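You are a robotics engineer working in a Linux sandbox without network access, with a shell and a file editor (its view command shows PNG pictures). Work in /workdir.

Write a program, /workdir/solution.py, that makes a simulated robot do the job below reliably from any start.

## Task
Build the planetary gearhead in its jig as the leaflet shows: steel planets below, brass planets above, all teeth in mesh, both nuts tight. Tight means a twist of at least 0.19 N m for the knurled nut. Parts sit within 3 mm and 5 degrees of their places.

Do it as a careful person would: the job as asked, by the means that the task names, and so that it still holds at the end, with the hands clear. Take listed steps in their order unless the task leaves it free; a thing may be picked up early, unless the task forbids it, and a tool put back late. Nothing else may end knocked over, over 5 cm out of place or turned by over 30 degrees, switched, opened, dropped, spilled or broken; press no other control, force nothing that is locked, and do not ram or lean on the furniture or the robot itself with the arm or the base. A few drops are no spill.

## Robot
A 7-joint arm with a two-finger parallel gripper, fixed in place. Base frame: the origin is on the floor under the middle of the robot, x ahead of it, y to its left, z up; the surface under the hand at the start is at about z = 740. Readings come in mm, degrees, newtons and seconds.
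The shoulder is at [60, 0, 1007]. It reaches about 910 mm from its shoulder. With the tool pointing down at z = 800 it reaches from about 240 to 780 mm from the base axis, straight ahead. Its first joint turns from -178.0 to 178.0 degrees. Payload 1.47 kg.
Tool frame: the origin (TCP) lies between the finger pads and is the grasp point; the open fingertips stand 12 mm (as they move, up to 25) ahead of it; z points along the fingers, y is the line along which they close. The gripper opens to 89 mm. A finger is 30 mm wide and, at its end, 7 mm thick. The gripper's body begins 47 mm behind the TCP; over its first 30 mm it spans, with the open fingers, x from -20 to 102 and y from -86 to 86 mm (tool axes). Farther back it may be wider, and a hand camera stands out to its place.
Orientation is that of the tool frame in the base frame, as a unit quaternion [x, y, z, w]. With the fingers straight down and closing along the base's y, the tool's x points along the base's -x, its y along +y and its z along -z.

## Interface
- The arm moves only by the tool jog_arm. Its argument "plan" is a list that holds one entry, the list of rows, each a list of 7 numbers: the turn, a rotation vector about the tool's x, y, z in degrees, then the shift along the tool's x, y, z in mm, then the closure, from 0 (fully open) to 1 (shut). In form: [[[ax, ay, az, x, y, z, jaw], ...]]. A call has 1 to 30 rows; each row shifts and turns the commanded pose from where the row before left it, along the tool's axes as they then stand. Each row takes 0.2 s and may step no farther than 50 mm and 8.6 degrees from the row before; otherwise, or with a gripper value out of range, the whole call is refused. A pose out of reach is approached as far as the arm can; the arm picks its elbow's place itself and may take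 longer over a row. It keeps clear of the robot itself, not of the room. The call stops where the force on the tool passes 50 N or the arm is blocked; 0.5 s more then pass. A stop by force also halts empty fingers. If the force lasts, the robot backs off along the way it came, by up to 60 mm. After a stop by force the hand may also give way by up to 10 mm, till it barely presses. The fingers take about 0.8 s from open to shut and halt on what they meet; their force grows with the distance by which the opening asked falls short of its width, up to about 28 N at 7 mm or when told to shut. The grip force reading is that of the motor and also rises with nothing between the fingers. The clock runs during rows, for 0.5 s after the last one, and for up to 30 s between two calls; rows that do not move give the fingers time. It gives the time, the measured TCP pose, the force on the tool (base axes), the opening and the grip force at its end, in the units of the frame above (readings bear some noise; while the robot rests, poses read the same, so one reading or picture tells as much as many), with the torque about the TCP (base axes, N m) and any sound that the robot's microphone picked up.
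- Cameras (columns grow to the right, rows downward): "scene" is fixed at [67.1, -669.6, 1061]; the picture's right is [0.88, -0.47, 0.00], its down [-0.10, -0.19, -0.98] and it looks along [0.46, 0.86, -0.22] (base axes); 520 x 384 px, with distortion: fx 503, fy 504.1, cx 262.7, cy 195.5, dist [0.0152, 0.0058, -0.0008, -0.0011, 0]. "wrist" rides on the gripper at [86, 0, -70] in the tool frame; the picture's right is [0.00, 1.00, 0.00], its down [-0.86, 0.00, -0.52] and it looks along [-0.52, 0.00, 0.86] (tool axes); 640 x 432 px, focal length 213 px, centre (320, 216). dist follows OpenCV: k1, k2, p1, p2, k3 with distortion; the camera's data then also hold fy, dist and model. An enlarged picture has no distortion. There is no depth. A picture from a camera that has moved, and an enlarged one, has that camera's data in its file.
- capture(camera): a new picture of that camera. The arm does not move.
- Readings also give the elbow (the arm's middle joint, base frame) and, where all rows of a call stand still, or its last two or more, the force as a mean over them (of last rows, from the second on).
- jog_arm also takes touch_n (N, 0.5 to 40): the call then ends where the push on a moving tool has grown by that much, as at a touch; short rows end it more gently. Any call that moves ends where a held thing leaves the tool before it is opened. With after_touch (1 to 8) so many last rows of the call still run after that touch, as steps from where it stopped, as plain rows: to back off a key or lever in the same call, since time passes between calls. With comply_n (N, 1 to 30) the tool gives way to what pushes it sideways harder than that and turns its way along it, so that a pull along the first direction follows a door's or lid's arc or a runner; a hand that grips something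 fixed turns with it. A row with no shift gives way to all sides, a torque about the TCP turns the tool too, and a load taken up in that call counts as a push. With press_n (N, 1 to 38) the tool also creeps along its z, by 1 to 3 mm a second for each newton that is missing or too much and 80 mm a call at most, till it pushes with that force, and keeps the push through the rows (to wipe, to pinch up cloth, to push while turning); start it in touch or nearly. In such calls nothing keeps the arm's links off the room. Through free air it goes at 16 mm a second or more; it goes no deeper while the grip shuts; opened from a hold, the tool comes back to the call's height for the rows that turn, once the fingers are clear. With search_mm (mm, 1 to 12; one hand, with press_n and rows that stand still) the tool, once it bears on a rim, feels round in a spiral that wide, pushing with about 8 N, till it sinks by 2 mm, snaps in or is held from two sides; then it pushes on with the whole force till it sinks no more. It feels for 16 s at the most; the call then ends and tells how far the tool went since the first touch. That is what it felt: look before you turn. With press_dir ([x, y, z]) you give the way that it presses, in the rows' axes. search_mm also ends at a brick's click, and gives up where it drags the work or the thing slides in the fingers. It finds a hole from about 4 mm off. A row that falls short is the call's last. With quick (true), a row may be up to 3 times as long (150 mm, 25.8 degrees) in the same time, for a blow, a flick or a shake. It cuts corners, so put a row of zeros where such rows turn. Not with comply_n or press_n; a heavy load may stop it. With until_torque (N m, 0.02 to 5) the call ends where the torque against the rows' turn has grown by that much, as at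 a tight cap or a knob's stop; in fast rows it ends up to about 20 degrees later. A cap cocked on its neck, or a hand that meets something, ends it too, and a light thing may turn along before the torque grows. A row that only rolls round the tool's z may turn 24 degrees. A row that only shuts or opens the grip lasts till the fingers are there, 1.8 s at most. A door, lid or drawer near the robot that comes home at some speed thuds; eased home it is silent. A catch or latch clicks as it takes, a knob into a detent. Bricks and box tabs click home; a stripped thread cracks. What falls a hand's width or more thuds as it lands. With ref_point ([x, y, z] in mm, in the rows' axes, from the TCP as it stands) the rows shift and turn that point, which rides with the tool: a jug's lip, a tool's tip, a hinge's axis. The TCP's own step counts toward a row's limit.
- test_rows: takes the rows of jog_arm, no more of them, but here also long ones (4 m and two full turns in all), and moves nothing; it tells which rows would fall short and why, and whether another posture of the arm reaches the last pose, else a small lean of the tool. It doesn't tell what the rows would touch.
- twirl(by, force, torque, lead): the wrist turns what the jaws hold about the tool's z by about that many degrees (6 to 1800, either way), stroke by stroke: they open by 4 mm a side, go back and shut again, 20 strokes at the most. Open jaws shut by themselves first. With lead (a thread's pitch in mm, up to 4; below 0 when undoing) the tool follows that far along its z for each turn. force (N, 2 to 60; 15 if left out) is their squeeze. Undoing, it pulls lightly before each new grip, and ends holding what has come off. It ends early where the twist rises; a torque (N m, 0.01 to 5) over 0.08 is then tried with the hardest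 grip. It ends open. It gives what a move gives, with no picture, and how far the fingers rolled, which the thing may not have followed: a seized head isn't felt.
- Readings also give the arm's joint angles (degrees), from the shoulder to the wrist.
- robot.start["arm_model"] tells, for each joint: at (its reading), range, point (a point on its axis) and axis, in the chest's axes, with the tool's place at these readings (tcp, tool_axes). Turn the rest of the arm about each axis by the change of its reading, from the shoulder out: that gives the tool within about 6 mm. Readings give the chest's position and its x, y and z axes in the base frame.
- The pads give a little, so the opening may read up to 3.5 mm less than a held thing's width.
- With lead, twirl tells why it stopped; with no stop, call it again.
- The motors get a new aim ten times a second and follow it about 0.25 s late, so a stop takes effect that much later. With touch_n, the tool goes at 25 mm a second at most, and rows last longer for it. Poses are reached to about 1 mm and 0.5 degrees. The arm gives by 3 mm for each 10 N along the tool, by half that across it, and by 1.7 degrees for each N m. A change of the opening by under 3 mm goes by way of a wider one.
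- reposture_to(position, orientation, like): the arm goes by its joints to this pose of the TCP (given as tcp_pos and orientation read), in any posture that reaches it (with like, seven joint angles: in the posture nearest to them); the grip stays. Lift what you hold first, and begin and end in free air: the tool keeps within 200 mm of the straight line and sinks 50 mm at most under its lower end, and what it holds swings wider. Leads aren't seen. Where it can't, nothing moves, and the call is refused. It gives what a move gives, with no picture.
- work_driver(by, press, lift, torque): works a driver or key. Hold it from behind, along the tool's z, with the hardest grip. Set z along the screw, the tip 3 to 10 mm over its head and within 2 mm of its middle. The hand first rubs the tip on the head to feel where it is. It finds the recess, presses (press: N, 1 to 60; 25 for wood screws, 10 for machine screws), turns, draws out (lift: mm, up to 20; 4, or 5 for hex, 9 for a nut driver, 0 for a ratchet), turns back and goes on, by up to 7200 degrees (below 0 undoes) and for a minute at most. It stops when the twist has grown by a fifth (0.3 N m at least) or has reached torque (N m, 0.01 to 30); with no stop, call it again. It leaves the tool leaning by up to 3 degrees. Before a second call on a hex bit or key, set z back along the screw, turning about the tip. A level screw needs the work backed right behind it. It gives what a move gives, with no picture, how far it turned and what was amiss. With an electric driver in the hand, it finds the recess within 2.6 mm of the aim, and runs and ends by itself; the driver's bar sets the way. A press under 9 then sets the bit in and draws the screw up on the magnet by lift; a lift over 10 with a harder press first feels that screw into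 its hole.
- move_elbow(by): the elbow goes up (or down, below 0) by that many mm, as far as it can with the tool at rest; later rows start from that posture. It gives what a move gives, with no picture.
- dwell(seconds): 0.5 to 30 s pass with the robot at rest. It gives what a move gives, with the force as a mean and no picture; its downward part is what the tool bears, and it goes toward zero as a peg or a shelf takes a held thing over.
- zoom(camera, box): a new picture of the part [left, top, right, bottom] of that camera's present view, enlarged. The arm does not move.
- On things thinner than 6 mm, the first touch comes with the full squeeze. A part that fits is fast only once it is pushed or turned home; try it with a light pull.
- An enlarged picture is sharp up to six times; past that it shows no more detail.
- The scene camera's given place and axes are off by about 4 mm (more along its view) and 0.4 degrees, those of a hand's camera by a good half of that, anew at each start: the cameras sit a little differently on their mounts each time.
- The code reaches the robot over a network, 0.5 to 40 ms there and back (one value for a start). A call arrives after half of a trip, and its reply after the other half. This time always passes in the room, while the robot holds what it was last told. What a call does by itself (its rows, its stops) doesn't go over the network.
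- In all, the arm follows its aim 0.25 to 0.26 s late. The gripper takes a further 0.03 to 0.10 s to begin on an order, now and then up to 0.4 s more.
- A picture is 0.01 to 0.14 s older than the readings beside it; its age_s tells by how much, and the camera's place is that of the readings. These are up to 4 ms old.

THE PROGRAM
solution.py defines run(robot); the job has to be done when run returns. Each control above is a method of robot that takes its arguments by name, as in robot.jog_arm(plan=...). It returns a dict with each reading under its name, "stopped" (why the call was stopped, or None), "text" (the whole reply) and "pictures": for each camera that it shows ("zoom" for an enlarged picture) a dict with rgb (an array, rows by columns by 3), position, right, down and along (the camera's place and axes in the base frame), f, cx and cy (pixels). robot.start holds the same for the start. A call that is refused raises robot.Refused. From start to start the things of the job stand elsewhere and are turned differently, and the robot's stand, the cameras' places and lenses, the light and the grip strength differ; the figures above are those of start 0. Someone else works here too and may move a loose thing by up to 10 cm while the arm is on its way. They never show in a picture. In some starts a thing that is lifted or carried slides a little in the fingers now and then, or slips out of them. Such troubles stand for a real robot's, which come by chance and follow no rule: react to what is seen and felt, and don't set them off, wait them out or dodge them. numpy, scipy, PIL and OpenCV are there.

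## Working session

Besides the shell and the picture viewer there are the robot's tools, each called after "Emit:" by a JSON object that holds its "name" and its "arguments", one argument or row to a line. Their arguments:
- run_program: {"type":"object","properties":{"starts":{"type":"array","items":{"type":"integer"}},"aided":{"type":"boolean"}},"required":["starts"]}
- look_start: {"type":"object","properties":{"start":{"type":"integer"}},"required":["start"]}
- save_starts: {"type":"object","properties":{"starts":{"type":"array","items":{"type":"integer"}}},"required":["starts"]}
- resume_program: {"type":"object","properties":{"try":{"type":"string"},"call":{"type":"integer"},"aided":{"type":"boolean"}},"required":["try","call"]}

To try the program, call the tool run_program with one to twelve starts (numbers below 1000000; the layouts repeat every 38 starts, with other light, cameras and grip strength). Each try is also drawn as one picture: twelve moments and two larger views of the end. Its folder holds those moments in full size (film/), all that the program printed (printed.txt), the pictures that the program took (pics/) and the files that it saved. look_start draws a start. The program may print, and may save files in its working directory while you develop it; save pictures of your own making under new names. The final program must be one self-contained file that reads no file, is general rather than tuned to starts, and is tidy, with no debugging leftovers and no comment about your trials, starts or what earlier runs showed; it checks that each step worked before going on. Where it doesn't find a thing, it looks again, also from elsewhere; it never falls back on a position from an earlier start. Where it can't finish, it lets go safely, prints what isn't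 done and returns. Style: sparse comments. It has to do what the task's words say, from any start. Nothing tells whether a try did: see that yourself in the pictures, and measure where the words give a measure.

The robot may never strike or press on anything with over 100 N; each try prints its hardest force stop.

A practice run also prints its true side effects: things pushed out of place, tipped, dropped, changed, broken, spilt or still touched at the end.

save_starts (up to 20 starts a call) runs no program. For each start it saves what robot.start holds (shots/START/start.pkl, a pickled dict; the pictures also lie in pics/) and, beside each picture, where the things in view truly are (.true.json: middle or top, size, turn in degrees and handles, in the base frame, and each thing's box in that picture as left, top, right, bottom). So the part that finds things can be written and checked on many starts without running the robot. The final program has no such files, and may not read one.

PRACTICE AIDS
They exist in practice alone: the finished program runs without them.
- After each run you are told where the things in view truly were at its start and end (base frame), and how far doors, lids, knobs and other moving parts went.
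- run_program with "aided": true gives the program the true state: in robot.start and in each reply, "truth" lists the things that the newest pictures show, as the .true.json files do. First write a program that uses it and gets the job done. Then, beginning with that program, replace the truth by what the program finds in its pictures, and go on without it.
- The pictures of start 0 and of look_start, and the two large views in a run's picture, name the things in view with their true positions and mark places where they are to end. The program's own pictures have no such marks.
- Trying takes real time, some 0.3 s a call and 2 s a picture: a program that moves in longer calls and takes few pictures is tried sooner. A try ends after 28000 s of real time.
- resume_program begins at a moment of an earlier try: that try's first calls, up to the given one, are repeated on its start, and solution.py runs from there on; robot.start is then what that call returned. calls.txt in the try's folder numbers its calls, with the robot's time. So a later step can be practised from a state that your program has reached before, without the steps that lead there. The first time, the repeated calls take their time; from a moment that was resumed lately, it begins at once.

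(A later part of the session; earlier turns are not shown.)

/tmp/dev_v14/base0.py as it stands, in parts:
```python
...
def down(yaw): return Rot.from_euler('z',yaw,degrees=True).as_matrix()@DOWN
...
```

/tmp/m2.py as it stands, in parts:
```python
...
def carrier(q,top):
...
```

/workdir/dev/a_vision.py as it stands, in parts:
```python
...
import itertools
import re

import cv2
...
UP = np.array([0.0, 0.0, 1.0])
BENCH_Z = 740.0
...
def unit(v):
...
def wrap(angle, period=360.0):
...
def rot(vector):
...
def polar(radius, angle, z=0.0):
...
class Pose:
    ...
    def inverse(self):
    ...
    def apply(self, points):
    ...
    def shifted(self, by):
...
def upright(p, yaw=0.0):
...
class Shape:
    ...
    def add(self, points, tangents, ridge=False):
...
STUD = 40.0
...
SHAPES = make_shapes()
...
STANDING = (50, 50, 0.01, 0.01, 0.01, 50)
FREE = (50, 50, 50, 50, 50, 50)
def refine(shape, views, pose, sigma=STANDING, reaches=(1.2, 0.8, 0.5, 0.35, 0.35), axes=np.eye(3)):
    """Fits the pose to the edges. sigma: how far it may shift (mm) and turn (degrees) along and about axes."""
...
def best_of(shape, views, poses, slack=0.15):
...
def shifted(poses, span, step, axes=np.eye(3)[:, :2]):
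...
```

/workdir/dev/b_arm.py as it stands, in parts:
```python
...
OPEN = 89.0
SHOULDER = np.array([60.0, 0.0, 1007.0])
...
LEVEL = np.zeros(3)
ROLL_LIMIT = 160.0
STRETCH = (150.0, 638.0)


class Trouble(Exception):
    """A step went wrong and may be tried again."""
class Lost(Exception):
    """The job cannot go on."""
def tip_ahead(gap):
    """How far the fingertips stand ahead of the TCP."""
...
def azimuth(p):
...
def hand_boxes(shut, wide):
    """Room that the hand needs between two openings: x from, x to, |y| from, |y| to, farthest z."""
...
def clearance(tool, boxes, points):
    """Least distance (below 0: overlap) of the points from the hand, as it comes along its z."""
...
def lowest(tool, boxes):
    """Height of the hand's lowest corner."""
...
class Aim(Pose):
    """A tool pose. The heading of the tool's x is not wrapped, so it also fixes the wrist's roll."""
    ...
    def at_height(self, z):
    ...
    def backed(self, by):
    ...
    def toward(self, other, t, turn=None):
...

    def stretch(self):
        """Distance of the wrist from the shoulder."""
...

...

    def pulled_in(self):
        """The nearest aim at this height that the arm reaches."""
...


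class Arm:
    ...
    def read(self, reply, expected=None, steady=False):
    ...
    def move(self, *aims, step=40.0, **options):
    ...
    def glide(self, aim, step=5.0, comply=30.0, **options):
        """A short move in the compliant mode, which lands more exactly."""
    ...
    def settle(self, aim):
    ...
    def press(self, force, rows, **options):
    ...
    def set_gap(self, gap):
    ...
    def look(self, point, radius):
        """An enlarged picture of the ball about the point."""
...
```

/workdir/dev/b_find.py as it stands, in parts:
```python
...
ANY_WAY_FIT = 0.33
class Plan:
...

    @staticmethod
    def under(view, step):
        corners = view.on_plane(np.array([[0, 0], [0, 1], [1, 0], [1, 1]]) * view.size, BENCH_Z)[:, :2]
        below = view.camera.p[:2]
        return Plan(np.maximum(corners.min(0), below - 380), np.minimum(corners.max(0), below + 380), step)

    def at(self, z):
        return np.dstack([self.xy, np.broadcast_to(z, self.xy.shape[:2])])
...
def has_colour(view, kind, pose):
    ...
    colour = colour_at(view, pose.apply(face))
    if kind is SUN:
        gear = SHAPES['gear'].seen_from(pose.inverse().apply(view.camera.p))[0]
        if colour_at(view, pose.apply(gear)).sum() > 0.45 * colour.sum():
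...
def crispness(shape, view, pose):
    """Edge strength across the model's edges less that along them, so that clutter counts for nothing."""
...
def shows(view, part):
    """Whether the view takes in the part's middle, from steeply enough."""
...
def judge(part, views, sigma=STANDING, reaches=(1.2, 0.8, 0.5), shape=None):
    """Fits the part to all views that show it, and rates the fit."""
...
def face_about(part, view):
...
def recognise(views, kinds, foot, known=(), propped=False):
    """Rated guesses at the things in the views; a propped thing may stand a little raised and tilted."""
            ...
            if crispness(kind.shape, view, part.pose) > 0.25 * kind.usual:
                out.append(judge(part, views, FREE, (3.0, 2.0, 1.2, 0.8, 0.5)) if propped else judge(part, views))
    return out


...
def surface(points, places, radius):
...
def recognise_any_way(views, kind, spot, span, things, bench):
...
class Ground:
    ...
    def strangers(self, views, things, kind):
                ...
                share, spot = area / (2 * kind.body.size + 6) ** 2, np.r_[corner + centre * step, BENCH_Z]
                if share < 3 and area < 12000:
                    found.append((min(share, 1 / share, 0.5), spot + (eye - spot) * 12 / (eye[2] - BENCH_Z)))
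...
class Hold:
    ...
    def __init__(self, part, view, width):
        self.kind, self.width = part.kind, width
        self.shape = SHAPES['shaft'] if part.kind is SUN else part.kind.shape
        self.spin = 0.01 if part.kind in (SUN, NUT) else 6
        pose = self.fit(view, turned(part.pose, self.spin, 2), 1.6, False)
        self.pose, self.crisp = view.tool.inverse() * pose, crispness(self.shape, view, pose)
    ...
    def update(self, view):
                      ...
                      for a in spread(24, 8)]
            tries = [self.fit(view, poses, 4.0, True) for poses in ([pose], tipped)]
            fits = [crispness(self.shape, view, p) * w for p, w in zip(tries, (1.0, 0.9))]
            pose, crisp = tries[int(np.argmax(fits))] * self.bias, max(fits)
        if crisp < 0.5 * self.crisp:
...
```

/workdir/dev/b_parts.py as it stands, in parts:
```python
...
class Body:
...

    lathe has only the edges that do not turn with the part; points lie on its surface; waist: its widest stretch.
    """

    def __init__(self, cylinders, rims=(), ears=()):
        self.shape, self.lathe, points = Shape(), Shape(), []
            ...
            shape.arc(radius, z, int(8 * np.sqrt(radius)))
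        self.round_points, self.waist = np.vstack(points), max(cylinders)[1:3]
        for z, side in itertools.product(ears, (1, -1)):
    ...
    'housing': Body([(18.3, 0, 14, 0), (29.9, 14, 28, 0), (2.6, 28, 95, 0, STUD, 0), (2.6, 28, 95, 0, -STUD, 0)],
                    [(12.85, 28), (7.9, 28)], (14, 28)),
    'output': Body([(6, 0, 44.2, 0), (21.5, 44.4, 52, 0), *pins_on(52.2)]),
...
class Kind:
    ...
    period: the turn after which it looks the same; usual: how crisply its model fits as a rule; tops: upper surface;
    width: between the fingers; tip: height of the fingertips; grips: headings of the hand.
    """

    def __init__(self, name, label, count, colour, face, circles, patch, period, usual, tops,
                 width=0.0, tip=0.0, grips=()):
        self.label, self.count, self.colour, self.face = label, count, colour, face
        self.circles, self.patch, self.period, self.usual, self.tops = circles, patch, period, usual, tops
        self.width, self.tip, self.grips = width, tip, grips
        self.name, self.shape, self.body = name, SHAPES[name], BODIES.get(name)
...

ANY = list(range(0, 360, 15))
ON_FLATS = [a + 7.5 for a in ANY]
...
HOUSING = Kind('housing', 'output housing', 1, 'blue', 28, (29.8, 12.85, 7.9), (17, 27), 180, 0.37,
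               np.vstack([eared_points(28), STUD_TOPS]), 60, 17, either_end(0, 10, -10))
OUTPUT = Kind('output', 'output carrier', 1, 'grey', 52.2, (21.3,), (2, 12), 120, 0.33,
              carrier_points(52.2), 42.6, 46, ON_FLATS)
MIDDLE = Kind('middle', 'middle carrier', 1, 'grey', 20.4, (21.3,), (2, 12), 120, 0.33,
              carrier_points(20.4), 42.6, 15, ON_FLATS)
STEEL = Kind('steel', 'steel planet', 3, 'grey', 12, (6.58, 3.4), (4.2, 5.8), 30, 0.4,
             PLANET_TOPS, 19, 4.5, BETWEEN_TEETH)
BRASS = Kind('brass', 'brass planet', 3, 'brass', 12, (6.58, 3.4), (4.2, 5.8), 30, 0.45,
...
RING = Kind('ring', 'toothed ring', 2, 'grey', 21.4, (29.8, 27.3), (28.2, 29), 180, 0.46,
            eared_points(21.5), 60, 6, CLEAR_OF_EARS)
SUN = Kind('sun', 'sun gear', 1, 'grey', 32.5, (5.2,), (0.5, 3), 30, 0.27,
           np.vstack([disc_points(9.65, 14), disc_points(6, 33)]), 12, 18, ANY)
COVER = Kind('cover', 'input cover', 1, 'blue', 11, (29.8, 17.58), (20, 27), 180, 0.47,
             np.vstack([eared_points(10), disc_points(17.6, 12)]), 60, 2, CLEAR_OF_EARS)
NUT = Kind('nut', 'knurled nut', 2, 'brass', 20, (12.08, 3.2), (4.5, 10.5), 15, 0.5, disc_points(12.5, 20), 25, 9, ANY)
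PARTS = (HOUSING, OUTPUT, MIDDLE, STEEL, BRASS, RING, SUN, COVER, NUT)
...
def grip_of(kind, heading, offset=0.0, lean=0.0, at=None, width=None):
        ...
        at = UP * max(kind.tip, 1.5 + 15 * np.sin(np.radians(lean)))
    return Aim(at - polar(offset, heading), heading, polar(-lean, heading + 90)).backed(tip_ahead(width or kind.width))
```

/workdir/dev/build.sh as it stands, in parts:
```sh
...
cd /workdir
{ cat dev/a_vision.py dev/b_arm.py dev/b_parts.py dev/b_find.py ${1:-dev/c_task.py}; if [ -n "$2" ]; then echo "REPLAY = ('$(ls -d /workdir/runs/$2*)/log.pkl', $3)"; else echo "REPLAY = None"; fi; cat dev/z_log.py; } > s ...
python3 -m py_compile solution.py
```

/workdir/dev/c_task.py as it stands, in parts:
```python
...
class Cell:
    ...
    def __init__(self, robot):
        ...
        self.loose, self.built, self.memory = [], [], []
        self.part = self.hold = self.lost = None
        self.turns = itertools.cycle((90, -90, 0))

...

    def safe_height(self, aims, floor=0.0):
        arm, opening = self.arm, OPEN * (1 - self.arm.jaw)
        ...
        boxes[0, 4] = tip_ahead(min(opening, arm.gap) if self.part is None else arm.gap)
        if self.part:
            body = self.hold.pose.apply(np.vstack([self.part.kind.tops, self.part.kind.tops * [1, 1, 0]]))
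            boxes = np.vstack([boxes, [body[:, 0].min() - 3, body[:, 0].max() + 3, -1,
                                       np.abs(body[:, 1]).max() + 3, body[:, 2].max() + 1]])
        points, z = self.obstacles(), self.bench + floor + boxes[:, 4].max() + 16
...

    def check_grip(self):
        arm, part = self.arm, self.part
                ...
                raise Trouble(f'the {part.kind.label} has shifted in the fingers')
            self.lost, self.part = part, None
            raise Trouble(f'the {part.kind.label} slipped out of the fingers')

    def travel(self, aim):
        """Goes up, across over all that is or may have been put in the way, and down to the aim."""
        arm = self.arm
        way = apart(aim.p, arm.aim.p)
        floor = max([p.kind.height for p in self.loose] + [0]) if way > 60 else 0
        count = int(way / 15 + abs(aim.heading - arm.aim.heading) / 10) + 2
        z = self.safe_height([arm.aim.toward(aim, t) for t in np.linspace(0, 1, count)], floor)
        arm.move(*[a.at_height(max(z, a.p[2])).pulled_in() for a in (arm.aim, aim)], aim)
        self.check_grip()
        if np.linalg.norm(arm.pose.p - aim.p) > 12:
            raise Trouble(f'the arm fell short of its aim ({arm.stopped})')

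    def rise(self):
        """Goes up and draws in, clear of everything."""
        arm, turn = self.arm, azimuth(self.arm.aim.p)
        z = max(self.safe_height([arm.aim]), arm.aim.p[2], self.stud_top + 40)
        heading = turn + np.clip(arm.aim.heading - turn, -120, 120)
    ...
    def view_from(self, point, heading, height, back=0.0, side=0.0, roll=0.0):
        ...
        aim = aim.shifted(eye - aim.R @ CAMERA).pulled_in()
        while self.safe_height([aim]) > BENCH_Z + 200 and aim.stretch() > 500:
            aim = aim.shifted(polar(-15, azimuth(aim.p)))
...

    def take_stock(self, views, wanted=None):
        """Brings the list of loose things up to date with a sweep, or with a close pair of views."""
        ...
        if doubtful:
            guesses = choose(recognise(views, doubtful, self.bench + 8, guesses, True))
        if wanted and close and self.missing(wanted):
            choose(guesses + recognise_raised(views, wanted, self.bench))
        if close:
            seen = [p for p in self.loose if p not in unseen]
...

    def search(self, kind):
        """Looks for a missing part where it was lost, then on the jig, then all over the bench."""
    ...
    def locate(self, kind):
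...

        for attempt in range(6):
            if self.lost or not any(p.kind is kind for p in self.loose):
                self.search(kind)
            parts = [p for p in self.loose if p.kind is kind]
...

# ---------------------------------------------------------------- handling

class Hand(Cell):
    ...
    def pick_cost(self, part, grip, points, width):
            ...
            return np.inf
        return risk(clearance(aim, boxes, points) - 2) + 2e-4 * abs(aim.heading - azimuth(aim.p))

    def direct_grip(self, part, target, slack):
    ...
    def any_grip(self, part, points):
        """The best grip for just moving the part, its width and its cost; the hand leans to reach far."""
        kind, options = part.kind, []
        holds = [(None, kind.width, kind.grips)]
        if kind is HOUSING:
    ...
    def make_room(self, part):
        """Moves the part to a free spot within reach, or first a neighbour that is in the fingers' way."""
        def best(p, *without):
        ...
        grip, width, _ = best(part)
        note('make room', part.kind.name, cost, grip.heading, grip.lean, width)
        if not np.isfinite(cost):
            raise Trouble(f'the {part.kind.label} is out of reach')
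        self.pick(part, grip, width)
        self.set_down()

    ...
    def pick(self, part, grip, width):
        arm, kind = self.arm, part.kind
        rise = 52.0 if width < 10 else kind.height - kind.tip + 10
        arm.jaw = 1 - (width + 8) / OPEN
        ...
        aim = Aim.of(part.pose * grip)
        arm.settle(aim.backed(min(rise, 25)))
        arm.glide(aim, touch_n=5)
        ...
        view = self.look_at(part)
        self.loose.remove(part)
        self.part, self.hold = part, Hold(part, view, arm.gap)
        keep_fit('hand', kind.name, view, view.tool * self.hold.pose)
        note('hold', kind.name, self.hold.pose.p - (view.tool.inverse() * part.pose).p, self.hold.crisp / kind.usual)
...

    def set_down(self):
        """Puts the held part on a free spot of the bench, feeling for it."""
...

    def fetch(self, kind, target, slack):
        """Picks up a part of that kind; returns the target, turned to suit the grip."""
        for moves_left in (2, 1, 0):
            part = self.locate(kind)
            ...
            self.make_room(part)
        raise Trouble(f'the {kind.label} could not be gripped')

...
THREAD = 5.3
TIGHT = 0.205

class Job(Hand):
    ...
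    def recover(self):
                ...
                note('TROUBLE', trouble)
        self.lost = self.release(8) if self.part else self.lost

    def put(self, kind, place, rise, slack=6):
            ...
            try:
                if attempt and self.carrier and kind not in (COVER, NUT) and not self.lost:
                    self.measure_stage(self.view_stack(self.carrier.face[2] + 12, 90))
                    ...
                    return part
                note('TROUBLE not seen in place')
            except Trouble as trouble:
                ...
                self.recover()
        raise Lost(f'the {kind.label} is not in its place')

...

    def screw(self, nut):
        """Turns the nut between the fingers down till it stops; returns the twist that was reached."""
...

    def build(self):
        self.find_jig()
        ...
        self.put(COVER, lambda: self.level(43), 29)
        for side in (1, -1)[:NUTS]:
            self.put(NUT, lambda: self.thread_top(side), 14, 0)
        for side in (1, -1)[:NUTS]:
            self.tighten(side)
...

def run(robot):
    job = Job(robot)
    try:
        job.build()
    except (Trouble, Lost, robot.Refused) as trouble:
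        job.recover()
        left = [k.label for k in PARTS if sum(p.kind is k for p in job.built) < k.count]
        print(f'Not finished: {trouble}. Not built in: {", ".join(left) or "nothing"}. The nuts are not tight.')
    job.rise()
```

```bash
cd /workdir; python3 - <<'E'
def sub(s,a,b,count=1):
    assert s.count(a)>=1,a
    return s.replace(a,b,count)
def between(s,a,b,new):
    i=s.index(a);j=s.index(b,i+1)
    return s[:i]+new+s[j:]

# ---- arm
s=open('dev/b_arm.py').read()
s=between(s,'    def stretch(self):','    def pulled_in(self):','''    def wrist(self):
        """The wrist's place, from the shoulder."""
        flange = self.p - 247.0 * self.R[:, 2]
        inward = SHOULDER - flange
        return flange + 76.0 * unit(inward - (inward @ self.R[:, 2]) * self.R[:, 2]) - SHOULDER

    def stretch(self):
        return float(np.linalg.norm(self.wrist()))

    def bend(self):
        """Angle between the forearm and the tool. Where it is small, the wrist flips over."""
        way, span = unit(self.wrist()), self.stretch()
        along = np.clip((span ** 2 + FOREARM ** 2 - UPPER_ARM ** 2) / (2 * span * FOREARM), -1, 1)
        forearm = along * way - np.sqrt(1 - along ** 2) * unit(UP - way[2] * way)
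        return float(np.degrees(np.arccos(forearm @ self.R[:, 2])))

    def in_reach(self):
        return (STRETCH[0] < self.stretch() < STRETCH[1] - 4 and self.bend() > 26
                and abs(azimuth(self.p) - self.heading) + np.linalg.norm(self.lean) <= ROLL_LIMIT)

''')
s=sub(s,'STRETCH = (150.0, 638.0)\n','STRETCH = (150.0, 638.0)\nUPPER_ARM, FOREARM = 295.0, 350.0\n')
s=sub(s,'''    @staticmethod
    def of(pose''','''    @staticmethod
    def pitched(p, heading, pitch):
        """The fingers are tipped toward the heading, which lifts the camera."""
        return Aim(p, heading, polar(-pitch, heading + 90))

    @staticmethod
    def of(pose''')
open('dev/b_arm.py','w').write(s)

# ---- parts
s=open('dev/b_parts.py').read()
s=sub(s,"self.round_points, self.waist = np.vstack(points), max(cylinders)[1:3]","self.round_points, self.waist = np.vstack(points), max(cylinders)[:3]")
s=sub(s,"waist: its widest stretch","waist: its widest cylinder")
s=sub(s,'''    width: between the fingers; tip: height of the fingertips; grips: headings of the hand.
''','''    width: between the fingers; tip: height of the fingertips; grips: headings of the hand;
    steady: the tilt from which it falls back onto its foot.
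''')
s=sub(s,"width=0.0, tip=0.0, grips=()):","width=0.0, tip=0.0, grips=(), steady=0.0):")
s=sub(s,"self.width, self.tip, self.grips = width, tip, grips","self.width, self.tip, self.grips, self.steady = width, tip, grips, steady")
s=sub(s,"either_end(0, 10, -10))","either_end(0, 10, -10), 18)")
s=sub(s,"42.6, 46, ON_FLATS)","42.6, 46, ON_FLATS, 5)")
s=sub(s,"42.6, 15, ON_FLATS)","42.6, 15, ON_FLATS, 12)")
s=sub(s,"4.5, BETWEEN_TEETH)","4.5, BETWEEN_TEETH, 45)",2)
s=sub(s,"60, 6, CLEAR_OF_EARS)","60, 6, CLEAR_OF_EARS, 50)")
s=sub(s,"12, 18, ANY)","12, 18, ANY, 18)")
s=sub(s,"60, 2, CLEAR_OF_EARS)","60, 2, CLEAR_OF_EARS, 50)")
s=sub(s,"0.5, disc_points(12.5, 20), 25, 9, ANY)","0.5,\n           disc_points(12.5, 20), 25, 9, ANY, 12)")
s=sub(s,"Aim(at - polar(offset, heading), heading, polar(-lean, heading + 90)).backed(tip_ahead(width or kind.width))\n",
'''Aim.pitched(at - polar(offset, heading), heading, lean).backed(tip_ahead(width or kind.width))


def standing(kind, held):
    """The hand's pitch that stands a held part up best, the tilt left then, and how far it is below the tool."""
    wanted = np.degrees(np.arctan2(held.R[0, 2], -held.R[2, 2]))
    if kind.either_way:
        wanted = wrap(wanted - np.mean(PITCH), 180) + np.mean(PITCH)
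    pitch = np.clip(wanted, *PITCH)
    return pitch, abs(wanted - pitch), -(Aim.pitched(LEVEL, 0, pitch) * held).apply(kind.body.points)[:, 2].min()


def righting_grips(part):
    """Grips on a fallen part, with a cost for a poor hold, and for the tilt and the drop when it is set down."""
    kind, up = part.kind, part.pose.R[2]
    radius, low, high = kind.body.waist
    waist, tip = np.outer(np.linspace(low, high, 9), UP), tip_ahead(2 * radius)
    fingers, ajar = hand_boxes(2 * radius, 2 * radius + 8), hand_boxes(2 * radius + 4, 2 * radius + 8)
    headings = np.degrees(np.arctan2(up[1], up[0])) + np.arange(0, 360, 15)
    for heading, turn in itertools.product(headings, range(-177, 180, 6)):
        R = Aim.pitched(LEVEL, heading, turn).R
        if -up @ R[:, 2] < np.cos(np.radians(40)) or (kind.period == 180 and abs(wrap(heading, 180)) > 45):
            continue
        for x, depth in itertools.product(range(-12, 13, 3), (3, 5, 8, 12, 18)):
            grip = Pose(waist[4] - R @ [x, 0, tip - depth], R)
            line = grip.inverse().apply(waist)
            overlap = np.mean((abs(line[:, 0]) < 14.5) & (line[:, 2] < tip - 0.5))
            if overlap > 0.5 and lowest(part.pose * grip, fingers) > BENCH_Z and clearance(grip, ajar, kind.body.points) > 0:
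                pitch, tilt, below = standing(kind, grip.inverse())
                drop = max(0.0, -below - lowest(Aim.pitched(LEVEL, 0, pitch), fingers))
                yield grip, 2 * radius, (0.3 * (1 - overlap) + 0.3 * np.exp(-min(15 - abs(x), depth) / 3)
                                         + 0.6 * min(1, (tilt + drop) / kind.steady) ** 2 + (tilt + drop) / 150
                                         + 0.5 * abs(up @ R[:, 1]))
''')
s=sub(s,"ANY = list(","PITCH = (-36.0, 62.0)\nANY = list(")
open('dev/b_parts.py','w').write(s)

# ---- find
s=open('dev/b_find.py').read()
s=sub(s,"if share < 3 and area < 12000:","if share < 3 and spot[0] > 250 and unit(eye - spot)[2] > 0.68:")
s=sub(s,'''                out.append(judge(part, views, FREE, (3.0, 2.0, 1.2, 0.8, 0.5)) if propped else judge(part, views))
    return out
''','''                out.append(judge(part, views, FREE, (3.0, 2.0, 1.2, 0.8, 0.5)) if propped else judge(part, views))
    return [p for p in out if not p.fallen and p.pose.p[2] > BENCH_Z - 5]
''')
s=sub(s,'''        self.shape = SHAPES['shaft'] if part.kind is SUN else part.kind.shape
        self.spin = 0.01 if part.kind in (SUN, NUT) else 6
''','''        self.shape = SHAPES['shaft'] if part.kind is SUN and not part.fallen else part.shape
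        self.spin = 0.01 if part.kind in (SUN, NUT) or part.fallen else 6
''')
s=sub(s,'''            tries = [self.fit(view, poses, 4.0, True) for poses in ([pose], tipped)]
            fits = [crispness(self.shape, view, p) * w for p, w in zip(tries, (1.0, 0.9))]
''','''            slid = best_of(self.shape, [view], shifted([old], 9, 0.5, view.tool.R[:, ::2]), 0.25)
            tries = [self.fit(view, poses, span, True) for poses, span in (([pose], 4.0), ([slid], 0.8), (tipped, 4.0))]
            fits = [crispness(self.shape, view, p) * w for p, w in zip(tries, (1.0, 0.97, 0.9))]
''')
open('dev/b_find.py','w').write(s)

# ---- task
s=open('dev/c_task.py').read()
s=sub(s,'''        self.part = self.hold = self.lost = None
''','''        self.part = self.hold = None
        self.lost, self.failed = {}, []
''')
s=between(s,'    def safe_height(','    def check_grip','''    def safe_heights(self, aims, floor=0.0):
        """For each aim, the least height at which the hand and what it holds are clear of everything."""
        arm, opening = self.arm, OPEN * (1 - self.arm.jaw)
        boxes = hand_boxes(0, max(opening, arm.gap))
        boxes[0, 4] = tip_ahead(min(opening, arm.gap) if self.part is None else arm.gap)
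        if self.part:
            body = self.hold.pose.apply(self.part.kind.body.points)
            boxes = np.vstack([boxes, [body[:, 0].min() - 3, body[:, 0].max() + 3, -1,
                                       np.abs(body[:, 1]).max() + 3, body[:, 2].max() + 1]])
        points, heights = self.obstacles(), []
        for aim in aims:
            local, z = near(points, aim.p, 280), self.bench + floor + 12 + aim.p[2] - lowest(aim, boxes)
            while clearance(aim.at_height(z), boxes, local) < 12 and z < BENCH_Z + 320:
                z += 5
            heights.append(z)
        return np.array(heights)

    def safe_height(self, aim):
        return self.safe_heights([aim])[0]

''')
s=sub(s,"self.lost, self.part = part, None","self.lost[part.kind], self.part = part.middle, None")
s=between(s,'    def travel(','        self.check_grip()\n        if np.linalg.norm(arm.pose.p - aim.p) > 12','''    def travel(self, aim):
        """Goes to the aim over all that is or may have been put in the way; a part is carried low and calmly."""
        arm, start = self.arm, self.arm.aim
        way, turn = apart(aim.p, start.p), abs(aim.heading - start.heading) + np.linalg.norm(aim.lean - start.lean)
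        floor = max([p.kind.height for p in self.loose] + [0]) if way > 60 else 0
        stops = [start.toward(aim, t) for t in np.linspace(0, 1, int(np.hypot(way / 22, turn / 7.5)) + 2)]
        z = self.safe_heights(stops, floor)
        if self.part:
            z = np.max([z, np.r_[z[1:], aim.p[2]], np.r_[start.p[2], z[:-1]]], axis=0)
            z = np.minimum(np.maximum.accumulate(z), np.maximum.accumulate(z[::-1])[::-1])
            arm.move(*[a.at_height(h).pulled_in() for a, h in zip(stops, z)], aim, step=25)
        else:
            arm.move(*[a.at_height(max(z.max(), a.p[2])).pulled_in() for a in (start, aim)], aim)
''')
s=s.replace("self.safe_height([arm.aim])","self.safe_height(arm.aim)").replace("self.safe_height([aim])","self.safe_height(aim)")
s=sub(s,"def take_stock(self, views, wanted=None):","def take_stock(self, views):")
s=sub(s,'''            guesses = choose(recognise(views, doubtful, self.bench + 8, guesses, True))
        if wanted and close and self.missing(wanted):
            choose(guesses + recognise_raised(views, wanted, self.bench))
''','''            choose(recognise(views, doubtful, self.bench + 8, guesses, True))
''')
s=between(s,'    def search(self, kind):','# ---------------------------------------------------------------- handling','''    def scan(self, kind, spot, span):
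        """Looks from four sides for a part that may lie any way up and on other things."""
        things = self.loose + self.built
        top = surface(np.vstack([p.tops for p in things]), spot, 0.5 * span)[0]
        spot = np.r_[spot[:2], max(self.bench + 12, min(top, self.stud_top - 25))]
        radius = span + 0.7 * kind.radius + 6
        views = [view for turn in (0, 90) for view in self.two_views(spot, max(190, 2.4 * radius), radius, turn)]
        part = recognise_any_way(views, kind, spot, span, things, self.bench)
        note('scan', kind.name, spot, span, part.middle, 'tilt', part.pose.tilt, 'fit', part.fit)
        keep_fit('scan', kind.name, views[-1], part.pose)
        if part.fit < 0.58:
            return None
        if not part.fallen:
            part.astray = part.pose.p[2] > self.bench + 2.5
            part.pose = upright(part.pose.p if part.astray else [*part.pose.p[:2], self.bench], part.pose.yaw)
            face_about(part, views[-1])
            part = judge(part, views, (50, 50, 50, 3, 3, 50) if part.astray else STANDING, (2.0, 1.2, 0.8, 0.5))
        self.loose.append(part)
        return part

    def search(self, kind):
        """Looks for a missing part where it was lost, all over the bench, then on the things near where it was lost.

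        Returns it if it took a close look to find it.
        """
        hint = self.lost.get(kind)
        for wide in (True,) if hint is None else (False, True):
            views = self.sweep() if wide else self.two_views(
                np.r_[hint[:2], self.bench + 60 * (apart(hint, self.jig.p) < 70)], 280, 130)
            self.take_stock(views)
            if not self.missing(kind):
                return None
            spots = self.ground.strangers(views, self.loose + self.built, kind)[:3]
            spots = [(spot, 20 + 0.7 * kind.body.size) for spot in spots]
            if not wide and self.built[1:] and apart(hint, self.jig.p) < 70:
                spots.append((self.jig.p, 52))
            if wide and hint is not None:
                things = [p for p in self.loose + self.built[:1] if p.kind.radius > 20]
                spots += [(p.tops.mean(0), min(p.kind.radius, 80))
                          for p in sorted(things, key=lambda p: apart(p.pose.p, hint))[:3]]
            for spot, span in spots:
                part = self.scan(kind, spot, span)
                if part:
                    return part
        return None

    def locate(self, kind):
        """A freshly seen loose part of that kind; one that has gone astray comes first."""
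        def choose(parts):
            return max(parts, key=lambda p: 999 * p.astray + 200 * min(p.fit, 0.8) - apart(p.pose.p, self.jig.p),
                       default=None)

        self.lost.update({p.kind: p.middle for p in self.loose if p.fallen})
        self.loose = [p for p in self.loose if not p.fallen]
        for attempt in range(5):
            part = self.search(kind) if self.missing(kind) else None
            if not self.missing(kind):
                self.lost.pop(kind, None)
            if part:
                return part
            part = choose([p for p in self.loose if p.kind is kind])
            if not part:
                continue
            views = self.two_views(part.pose.p, 250, 85, 70 * (attempt > 0))
            self.ground.add(views)
            self.take_stock(views)
            part = choose([p for p in self.loose if p.kind is kind and all(shows(v, p) for v in views)])
            if part and part.fit < 0.75:
                self.loose.remove(part)
                part = self.scan(kind, part.middle, 14)
            if part:
                return part
        raise Lost(f'no {kind.label} was found')

    def free_spots(self, part):
        """Spots on the bench, the roomy ones near the part first."""
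        spots = np.array([FOOT + polar(r, a) for r in range(360, 640, 20) for a in range(-42, 43, 3)])
        spots = spots[spots[:, 0] > 400] * [1, 1, 0] + UP * self.bench
        room = cKDTree(self.obstacles()[:, :2]).query(spots[:, :2])[0] - part.kind.radius
        return spots[np.argsort(0.04 * np.linalg.norm(spots - part.middle, axis=1) - np.minimum(room, 55))]


''')
s=sub(s,'''        return risk(clearance(aim, boxes, points) - 2) + 2e-4 * abs(aim.heading - azimuth(aim.p))
''','''        tried = sum(np.linalg.norm(aim.p - a.p) < 12 and abs(wrap(aim.heading - a.heading)) < 25 for a in self.failed)
        return risk(clearance(aim, boxes, points) - 2) + 2e-4 * abs(aim.heading - azimuth(aim.p)) + 0.3 * tried
''')
s=sub(s,'''        kind, options = part.kind, []
        holds = [(None''','''        kind, options = part.kind, [(np.inf, 0, None, 0)]
        if part.fallen:
            for grip, width, cost in sorted(righting_grips(part), key=lambda option: option[2]):
                if cost < options[-1][0]:
                    cost += self.pick_cost(part, grip, points, width)
                    options.append(min((cost, len(options), grip, width), options[-1]))
            return options[-1][2], options[-1][3], options[-1][0]
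        holds = [(None''')
s=sub(s,'''        """Moves the part to a free spot within reach, or first a neighbour that is in the fingers' way."""''',
 '''        """Stands the part on a free spot within reach, or first moves a neighbour that is in the fingers' way."""''')
s=sub(s,'''        note('make room', part.kind.name, cost, grip.heading, grip.lean, width)
        if not np.isfinite(cost):
            raise Trouble(f'the {part.kind.label} is out of reach')
''','''        if not np.isfinite(cost):
            raise Trouble(f'the {part.kind.label} is out of reach')
        note('make room', part.kind.name, cost, Aim.of(part.pose * grip).heading, Aim.of(part.pose * grip).lean, grip.inverse().apply(part.kind.body.middle), standing(part.kind, grip.inverse()), width)
''')
s=sub(s,'''        if kind is SUN:
            return self.arm.look(part.pose''','''        if part.fallen:
            return self.arm.look(part.middle, kind.body.size + 8)
        if kind is SUN:
            return self.arm.look(part.pose''')
s=between(s,'''        rise = 52.0 if width''','''        arm.settle(aim.backed(min(rise''','''        rise = tip_ahead(width) + 10 - grip.inverse().apply(kind.body.points)[:, 2].min()
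        arm.jaw = 1 - (width + 8) / OPEN
        self.failed.append(Aim.of(part.pose * grip))
        self.travel(self.failed[-1].backed(rise))
        view, old = self.look_at(part), part.pose
        pose, _ = refine(part.shape, [view], best_of(part.shape, [view], shifted([old], 2, 0.5), 0.2))
        fit = crispness(part.shape, view, pose) / (ANY_WAY_FIT if part.fallen else kind.usual)
        keep_fit('before', kind.name, view, pose)
        note('before', kind.name, pose.p, pose.p - old.p, wrap(pose.yaw - old.yaw), 'fit', fit)
        if fit < 0.4:
            raise Trouble(f'the {kind.label} is no longer where it was')
        if not part.fallen:
            part.pose = Pose(pose.p, old.R) if kind is NUT else pose
        aim = Aim.of(part.pose * grip)
''')
s=sub(s,'''        self.loose.remove(part)
        self.part, self.hold''','''        self.loose.remove(part)
        self.failed.pop()
        self.part, self.hold''')
s=between(s,'    def set_down(self):','    def fetch(','''    def free_place(self):
        """An aim that stands the held part on a free spot. The hand pitches sideways, where the wrist has room."""
        arm, part, held = self.arm, self.part, self.hold.pose
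        pitch, _, below = standing(part.kind, held)
        boxes, points = hand_boxes(arm.gap, arm.gap + 8), self.obstacles()
        now = np.clip(arm.aim.heading - azimuth(arm.aim.p), -120, 120)
        turns = [now] * int(abs(pitch) < 12) + sorted((90, -90), key=lambda turn: abs(turn - now))
        for spot, turn in itertools.product(self.free_spots(part), turns):
            aim = Aim.pitched(LEVEL, azimuth(spot) + turn, pitch)
            aim = aim.shifted(spot - (aim * held).apply(part.kind.body.middle))
            aim = aim.at_height(self.bench + max(below, aim.p[2] - lowest(aim, boxes)))
            if aim.in_reach() and clearance(aim, boxes, points) > 20:
                return aim
        raise Trouble('there is no free spot on the bench')

    def set_down(self):
        """Puts the held part on the bench, feeling for it."""
        arm = self.arm
        self.hold.width = arm.gap
        self.lift()
        for _ in range(3):
            aim = self.free_place()
            self.travel(aim.shifted(UP * 30))
            arm.glide(aim.shifted(-UP * 10), step=4, touch_n=3)
            self.check_grip()
            note('set down', arm.pose.p - aim.p, aim.p, aim.heading, aim.lean, arm.joints)
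            if arm.pose.p[2] < aim.p[2] + 9:
                break
            self.take_stock(self.two_views(self.part.middle, 250, 85))
        part = self.release(8)
        if not part.fallen:
            part = Part(part.kind, upright([*part.pose.p[:2], self.bench], part.pose.yaw))
        self.loose.append(part)

''')
s=between(s,'''        for moves_left in (2, 1, 0):''','''        raise Trouble(f'the {kind.label} could not be gripped')''','''        for moves in range(5):
            part = self.locate(kind)
            if not part.fallen:
                grip, turned_target, cost = self.direct_grip(part, target, slack)
                if cost < (1.0 if moves < 3 else np.inf):
                    self.pick(part, grip, kind.width)
                    return turned_target
            self.make_room(part)
''')
s=sub(s,'''        self.lost = self.release(8) if self.part else self.lost
''','''        if self.part:
            self.lost[self.part.kind] = self.part.middle
            self.release(8)
''')
s=between(s,'''                if attempt and self.carrier and''','''                note('TROUBLE not seen in place')''','''                self.fetch_and_insert = None
''')
s=between(s,'''        for attempt in range(6):
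            try:
                self.fetch_and_insert''','''        raise Lost(f'the {kind.label} is not in its place')''','''        for attempt in range(7):
            try:
                if attempt and self.carrier and kind not in (COVER, NUT) and kind not in self.lost:
                    self.measure_stage(self.view_stack(self.carrier.face[2] + 12, 90))
                target = self.fetch(kind, place(), slack)
                self.insert(target, rise)
                screwed = kind is NUT and self.screw(target, 4)
                self.built.append(self.release(slack))
                self.lost[kind] = self.built[-1].middle
                try:
                    part = Part(kind, target) if screwed else self.inspect(kind, target)
                finally:
                    self.built.pop()
                if part:
                    del self.lost[kind]
                    self.built.append(part)
                    return part
                note('TROUBLE not seen in place')
            except (Trouble, ValueError) as trouble:
                note('TROUBLE', repr(trouble), __import__('traceback').format_exc() if isinstance(trouble, ValueError) else '')
                self.robot.capture(camera='scene')
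                self.recover()
''')
s=between(s,'    def screw(self, nut):','    def build(self):','''    def screw(self, nut, calls):
        """Turns the nut between the fingers down; returns whether it came to a stop."""
        arm, rolled = self.arm, 0.0
        if self.part:
            arm.press(5, 6, comply_n=1)
        for _ in range(calls):
            rolled += abs(self.twirl(1800))
            if arm.stopped:
                return True
            height = max(nut.p[2] - rolled / 360, self.thread_top(1).p[2] - THREAD)
            aim = self.around(nut.shifted(UP * (height - nut.p[2])))
            if np.linalg.norm(aim.p - arm.pose.p) > 1.5:
                arm.settle(aim)
        return False

    def wring(self, nut):
        """Strokes with the hardest grip; returns whether the nut then bears the twist that counts as tight."""
        arm = self.arm
        for stroke in range(10):
            arm.set_gap(NUT.width + 10)
            start = Aim(self.around(nut).p, azimuth(nut.p) + 40 - 7 * stroke)
            if abs(start.heading - arm.aim.heading) > 8:
                arm.move(start)
            arm.settle(start)
            arm.set_gap(0)
            arm.run([[0, 0, 6, 0, 0, 0, arm.jaw]] * 8, until_torque=TIGHT if stroke > 3 else 2 * TIGHT)
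            note('wring', stroke, arm.gap, arm.pose.heading - start.heading, arm.reply['moment'], arm.stopped[:60])
            if 'torque' in arm.stopped:
                return True
        return False

    def tighten(self, side):
        """Makes sure that the nut is down on the cover and tight; one that has jammed high is first backed off."""
        arm, top = self.arm, self.thread_top(side)
        for attempt in range(3):
            nut = self.inspect(NUT, top)
            high = nut is not None and nut.pose.p[2] > top.p[2] - THREAD + 2.3
            place = top if high else top.shifted(-UP * THREAD)
            arm.jaw = 1 - (NUT.width + 10) / OPEN
            self.travel(self.around(place).backed(25))
            arm.settle(self.around(place).backed(15))
            arm.glide(self.around(place), touch_n=5)
            if high:
                self.twirl(-400)
                if arm.jaw == 1.0:
                    arm.press(5, 10, comply_n=1)
            if high or attempt:
                self.screw(place, 4 if high else 1)
            tight = not high and self.wring(place)
            arm.set_gap(NUT.width + 12)
            arm.glide(arm.aim.backed(20), step=7)
            if tight:
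                return True
        return False

''')
s=sub(s,'''        for side in (1, -1)[:NUTS]:
            self.tighten(side)
''','''        if not all([self.tighten(side) for side in (1, -1)[:NUTS]]):
            raise Lost('a nut did not bear the twist asked for')
''')
s=sub(s,"TIGHT = 0.205","TIGHT = 0.21")
s=between(s,'def run(robot):','    job.rise()','''def run(robot):
    job = Job(robot)
    try:
        job.build()
    except (Trouble, Lost, ValueError, robot.Refused) as trouble:
        note(__import__('traceback').format_exc())
        job.recover()
        left = [k.label for k in PARTS if sum(p.kind is k for p in job.built) < k.count]
        print(f'Not finished: {trouble}. Not built in: {", ".join(left) or "nothing"}. The nuts may not be tight.')
''')
open('dev/c_task.py','w').write(s)
s=open('dev/a_vision.py').read()
s=sub(s,"import re\n","")
open('dev/a_vision.py','w').write(s)
E
dev/build.sh; python3 dev/undef.py
cat > /tmp/g.py <<'E'
exec(open('/workdir/dev/lib.py').read())
def note(*a): print(*a)
exec(open('/workdir/dev/c_task.py').read())
for r in (250,259,280,330,500,700):
    print(r,[ (round(Aim([60+r,0,z],0).bend()),round(Aim([60+r,0,z],0).stretch())) for z in (765,800,900)])
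class A: gap=20
h=Hand.__new__(Hand);h.jig=None;h.failed=[]
for k,tilt in ((STEEL,90),(NUT,90),(NUT,180),(SUN,101),(OUTPUT,71),(MIDDLE,134),(MIDDLE,46),(HOUSING,46),(COVER,180)):
  for u in (0,60,90,150,180):
    if tilt==180 and u: continue
    R=rot(polar(tilt,u+90));p=Part(k,Pose([520,0,740-(k.body.points@R[2]).min()],R));t=time.time()
    g,w,c=h.any_grip(p,np.array([[900,0,740.]]))
    if g is None: print(k.name,tilt,u,'none');continue
    a=Aim.of(p.pose*g);pitch,left,below=standing(k,g.inverse())
    print(k.name,tilt,u,'cost %.2f head %.0f lean %.0f'%(c,a.heading,np.linalg.norm(a.lean)),'waist',g.inverse().apply(UP*np.mean(k.body.waist[1:]))-UP*tip_ahead(w),'low %.1f'%(lowest(a,hand_boxes(w,w+8))-740),'pitch %.0f left %.0f drop %.1f'%(pitch,left,-below-lowest(Aim.pitched(LEVEL,0,pitch),hand_boxes(w,w+8))),'%.1fs'%(time.time()-t))
E
OMP_NUM_THREADS=1 python3 /tmp/g.py
```

```text
250 [(34, 174), (46, 179), (72, 223)]
259 [(34, 183), (45, 187), (71, 230)]
280 [(34, 204), (44, 208), (68, 247)]
330 [(35, 254), (43, 257), (65, 290)]
500 [(47, 424), (52, 426), (67, 447)]
700 [(77, 624), (81, 625), (96, 640)]
steel 90 0 cost 0.24 head 0 lean 27 waist [ 6.  0. -5.] low 0.8 pitch 62 left 1 drop 15.0 1.0s
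steel 90 60 cost 0.25 head 60 lean 27 waist [ 6.  0. -5.] low 0.7 pitch 62 left 1 drop 15.0 0.8s
steel 90 90 cost 0.26 head 90 lean 27 waist [ 6.  0. -5.] low 0.7 pitch 62 left 1 drop 15.0 1.0s
steel 90 150 cost 0.25 head -30 lean 27 waist [ 6. -0. -5.] low 0.7 pitch 62 left 1 drop 15.0 1.0s
steel 90 180 cost 0.24 head -0 lean 27 waist [ 6. -0. -5.] low 0.7 pitch 62 left 1 drop 15.0 1.1s
nut 90 0 cost 0.09 head 0 lean 27 waist [-0.  0. -5.] low 1.0 pitch 62 left 1 drop 1.0 1.2s
nut 90 60 cost 0.10 head 60 lean 27 waist [-0. -0. -5.] low 1.0 pitch 62 left 1 drop 1.0 1.4s
nut 90 90 cost 0.10 head 90 lean 27 waist [-0.  0. -5.] low 1.0 pitch 62 left 1 drop 1.0 1.5s
nut 90 150 cost 0.75 head -30 lean 39 waist [-6. -0. -8.] low 0.4 pitch -36 left 15 drop 3.1 1.0s
nut 90 180 cost 0.88 head 0 lean 39 waist [ 0.  0. -3.] low 0.5 pitch -36 left 15 drop -4.5 0.9s
nut 180 0 cost 1.38 head 0 lean 39 waist [12.  0. -3.] low 1.1 pitch 62 left 79 drop 12.1 1.7s
sun 101 0 cost 0.46 head 0 lean 38 waist [ 3. -0. -3.] low 0.9 pitch 62 left 1 drop 10.3 0.7s
sun 101 60 cost 0.47 head 60 lean 38 waist [ 3.  0. -3.] low 0.8 pitch 62 left 1 drop 10.3 1.1s
sun 101 90 cost 0.47 head 90 lean 38 waist [ 3.  0. -3.] low 0.9 pitch 62 left 1 drop 10.3 1.2s
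sun 101 150 cost 0.89 head 150 lean 8 waist [-6. -0. -5.] low 2.7 pitch 62 left 31 drop -0.3 1.1s
sun 101 180 cost 1.03 head 0 lean 8 waist [-0. -0. -8.] low 0.6 pitch -36 left 57 drop 3.8 1.2s
output 71 0 cost 0.00 head -0 lean 14 waist [  0.   0. -18.] low 0.5 pitch 57 left 0 drop -25.8 3.7s
output 71 60 cost 0.01 head 60 lean 14 waist [  0.  -0. -18.] low 0.5 pitch 57 left 0 drop -25.8 3.7s
output 71 90 cost 0.02 head 90 lean 14 waist [  0.   0. -18.] low 0.5 pitch 57 left 0 drop -25.8 3.5s
output 71 150 cost 0.01 head -30 lean 38 waist [ -3.  -0. -12.] low 4.7 pitch -33 left 0 drop -28.3 4.0s
output 71 180 cost 0.01 head 0 lean 38 waist [  0.   0. -12.] low 2.8 pitch -33 left 0 drop -30.0 4.1s
middle 134 0 cost 0.85 head 0 lean 35 waist [ -3.  -0. -12.] low 4.2 pitch 62 left 37 drop -2.2 6.4s
middle 134 60 cost 0.88 head 60 lean 35 waist [-3.  0. -8.] low 1.3 pitch 62 left 37 drop -4.1 4.2s
middle 134 90 cost 0.87 head 90 lean 35 waist [ -3.   0. -12.] low 2.6 pitch 62 left 37 drop -2.2 5.9s
middle 134 150 cost 1.04 head 150 lean 11 waist [ -3.   0. -12.] low 7.5 pitch 62 left 61 drop -4.4 6.1s
middle 134 180 cost 1.20 head 0 lean 11 waist [ -6.  -0. -12.] low 4.7 pitch -36 left 87 drop 0.4 4.1s
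middle 46 0 cost 0.01 head -0 lean 37 waist [  3.   0. -12.] low 1.3 pitch 9 left 0 drop -1.4 3.7s
middle 46 60 cost 0.02 head 60 lean 37 waist [  3.  -0. -12.] low 1.3 pitch 9 left 0 drop -1.4 3.5s
middle 46 90 cost 0.02 head 90 lean 37 waist [  3.  -0. -12.] low 1.3 pitch 9 left 0 drop -1.4 3.9s
middle 46 150 cost 0.02 head -30 lean 13 waist [  3.  -0. -12.] low 2.3 pitch -33 left 0 drop 0.5 4.0s
middle 46 180 cost 0.07 head 0 lean 7 waist [  3.  -0. -12.] low 4.0 pitch -36 left 3 drop 0.2 3.6s
housing 46 0 cost 0.12 head -0 lean 31 waist [-9. -0. -5.] low 22.7 pitch 15 left 0 drop -14.6 19.4s
housing 46 60 none
housing 46 90 none
housing 46 150 cost 0.46 head -30 lean 1 waist [-12.   0.  -3.] low 34.6 pitch -36 left 9 drop -5.3 12.2s
housing 46 180 cost 0.64 head -21 lean 21 waist [-12.   0.  -3.] low 20.5 pitch -36 left 9 drop -5.3 20.9s
cover 180 0 cost 1.34 head -0 lean 33 waist [12.  0. -3.] low 0.9 pitch 62 left 85 drop -23.0 2.0s
```

```bash
cd /workdir; python3 - <<'E'
def sub(s,a,b,count=1):
    assert s.count(a)>=1,a
    return s.replace(a,b,count)
def between(s,a,b,new):
    i=s.index(a);j=s.index(b,i+1)
    return s[:i]+new+s[j:]
s=open('dev/b_arm.py').read()
s=between(s,'    def bend(self):','    def in_reach','''    def bend(self):
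        """Angle between the forearm and the tool, below 0 where the wrist has flipped over."""
        way, span = unit(self.wrist()), self.stretch()
        along = np.clip((span ** 2 + FOREARM ** 2 - UPPER_ARM ** 2) / (2 * span * FOREARM), -1, 1)
        across, over, z = np.sqrt(1 - along ** 2), unit(UP - way[2] * way), self.R[:, 2]
        angle = np.degrees(np.arccos((along * way - across * over) @ z))
        return float(angle if (across * way + along * over) @ z < 0.1 else -angle)

''')
open('dev/b_arm.py','w').write(s)
s=open('dev/b_parts.py').read()
s=sub(s,"waist: its widest cylinder","handles: cylinders to grip")
s=sub(s,"def __init__(self, cylinders, rims=(), ears=()):","def __init__(self, cylinders, rims=(), ears=(), studs=()):")
s=sub(s,"        self.round_points, self.waist = np.vstack(points), max(cylinders)[:3]\n","""        self.round_points = np.vstack(points)
        self.handles = [(*max(cylinders)[:3], 0)] + [(2.6, 62, 82, x) for x in studs]
""")
s=sub(s,"[(12.85, 28), (7.9, 28)], (14, 28))","[(12.85, 28), (7.9, 28)], (14, 28), (STUD, -STUD))")
i=s.index('def righting_grips')
s=s[:i]+'''def righting_grips(part, radius, low, high, aside):
    """Grips on one handle of a fallen part, with a cost for a poor hold and for the tilt and drop of setting it down."""
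    kind, up, width = part.kind, part.pose.R[2], 2 * radius
    handle, tip = np.outer(np.linspace(low, high, 9), UP) + [aside, 0, 0], tip_ahead(width)
    fingers, ajar = hand_boxes(width, width + 8), hand_boxes(width + 4, width + 8)
    headings = np.degrees(np.arctan2(up[1], up[0])) + np.arange(0, 360, 15)
    for heading, turn in itertools.product(headings, range(-177, 180, 6)):
        R = Aim.pitched(LEVEL, heading, turn).R
        if -up @ R[:, 2] < np.cos(np.radians(40)) or abs(up @ R[:, 1]) > 0.55:
            continue
        for x, depth in itertools.product(range(-12, 13, 3), (3, 5, 8, 12, 18)):
            grip = Pose(handle[4] - R @ [x, 0, tip - depth], R)
            line = grip.inverse().apply(handle)
            overlap = np.mean((abs(line[:, 0]) < 14.5) & (line[:, 2] < tip - 0.5))
            if (overlap > 0.5 and lowest(part.pose * grip, fingers) > BENCH_Z
                    and clearance(grip, ajar, kind.body.points) > 0):
                pitch, tilt, below = standing(kind, grip.inverse())
                drop = max(0.0, -below - lowest(Aim.pitched(LEVEL, 0, pitch), fingers))
                yield grip, width, (0.3 * (1 - overlap) + 0.3 * np.exp(-min(15 - abs(x), depth) / 3)
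                                    + 0.6 * min(1, (tilt + drop) / kind.steady) ** 2 + (tilt + drop) / 150
                                    + 0.5 * abs(up @ R[:, 1]))
'''
open('dev/b_parts.py','w').write(s)
s=open('dev/c_task.py').read()
s=sub(s,'''            for grip, width, cost in sorted(righting_grips(part), key=lambda option: option[2]):
''','''            grips = [option for handle in kind.body.handles for option in righting_grips(part, *handle)]
            for grip, width, cost in sorted(grips, key=lambda option: option[2]):
''')
open('dev/c_task.py','w').write(s)
E
dev/build.sh; python3 dev/undef.py
cat >> /tmp/g.py <<'E'
for r in (360,450,550,620):
    print(r,[[round(Aim.pitched([60+r,0,765],90,p).bend()),round(Aim.pitched([60+r,0,765],90,p).stretch()),Aim.pitched([60+r,0,765],90,p).in_reach()] for p in (-36,20,45,62)])
E
sed -i 's/UP\*np.mean(k.body.waist\[1:\])/UP*np.mean(k.body.handles[0][1:3])/; s/((STEEL,90),(NUT,90),(NUT,180),(SUN,101),(OUTPUT,71),(MIDDLE,134),(MIDDLE,46),(HOUSING,46),(COVER,180))/((NUT,90),(SUN,101),(OUTPUT,71),(HOUSING,46),(HOUSING,90),(RING,25))/' /tmp/g.py; OMP_NUM_THREADS=1 python3 /tmp/g.py | tail -36
```

```text
Still running in the background as job /tmp/bash_jobs.1000/850a0c767a7e (pid 5161).
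```

```bash
kill -- -$(cat /tmp/bash_jobs.1000/850a0c767a7e/pid); sleep 1; cat /tmp/bash_jobs.1000/850a0c767a7e/stdout /tmp/bash_jobs.1000/850a0c767a7e/stderr; cd /workdir; OMP_NUM_THREADS=1 timeout 150 python3 -u /tmp/g.py | tail -36; uptime
```

```text
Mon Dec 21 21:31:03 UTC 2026
250 [(34, 174), (46, 179), (72, 223)]
259 [(34, 183), (45, 187), (71, 230)]
280 [(34, 204), (44, 208), (68, 247)]
330 [(35, 254), (43, 257), (65, 290)]
500 [(47, 424), (52, 426), (67, 447)]
700 [(77, 624), (81, 625), (96, 640)]
nut 90 0 cost 0.09 head 0 lean 27 waist [-0.  0. -5.] low 1.0 pitch 62 left 1 drop 1.0 1.6s
nut 90 60 cost 0.10 head 60 lean 27 waist [-0. -0. -5.] low 1.0 pitch 62 left 1 drop 1.0 1.6s
nut 90 90 cost 0.10 head 90 lean 27 waist [-0.  0. -5.] low 1.0 pitch 62 left 1 drop 1.0 1.7s
nut 90 150 cost 0.78 head 150 lean 9 waist [-6. -0. -8.] low 1.1 pitch 62 left 19 drop -4.2 1.7s
nut 90 180 cost 0.92 head 0 lean 9 waist [ 3.  0. -8.] low 1.5 pitch -36 left 45 drop -1.5 1.8s
sun 101 0 cost 0.46 head 0 lean 38 waist [ 3. -0. -3.] low 0.9 pitch 62 left 1 drop 10.3 1.4s
sun 101 60 cost 0.47 head 60 lean 38 waist [ 3.  0. -3.] low 0.8 pitch 62 left 1 drop 10.3 1.3s
sun 101 90 cost 0.47 head 90 lean 38 waist [ 3.  0. -3.] low 0.9 pitch 62 left 1 drop 10.3 1.5s
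sun 101 150 cost 0.89 head 150 lean 8 waist [-6. -0. -5.] low 2.7 pitch 62 left 31 drop -0.3 1.4s
sun 101 180 cost 1.03 head 0 lean 8 waist [-0. -0. -8.] low 0.6 pitch -36 left 57 drop 3.8 1.4s
output 71 0 cost 0.00 head -0 lean 14 waist [  0.   0. -18.] low 0.5 pitch 57 left 0 drop -25.8 4.9s
output 71 60 cost 0.01 head 60 lean 14 waist [  0.  -0. -18.] low 0.5 pitch 57 left 0 drop -25.8 4.4s
output 71 90 cost 0.02 head 90 lean 14 waist [  0.   0. -18.] low 0.5 pitch 57 left 0 drop -25.8 4.4s
output 71 150 cost 0.06 head 150 lean 8 waist [  0.  -0. -18.] low 1.6 pitch 62 left 1 drop -26.6 4.3s
output 71 180 cost 0.78 head 0 lean 8 waist [ -0.  -0. -18.] low 1.6 pitch -36 left 27 drop -22.3 4.5s
housing 46 0 cost 0.00 head -0 lean 37 waist [31.53 -0.   38.63] low 79.9 pitch 9 left 0 drop -51.6 65.6s
 21:43:57 up  5:52,  0 users,  load average: 1.12, 1.07, 0.99
```

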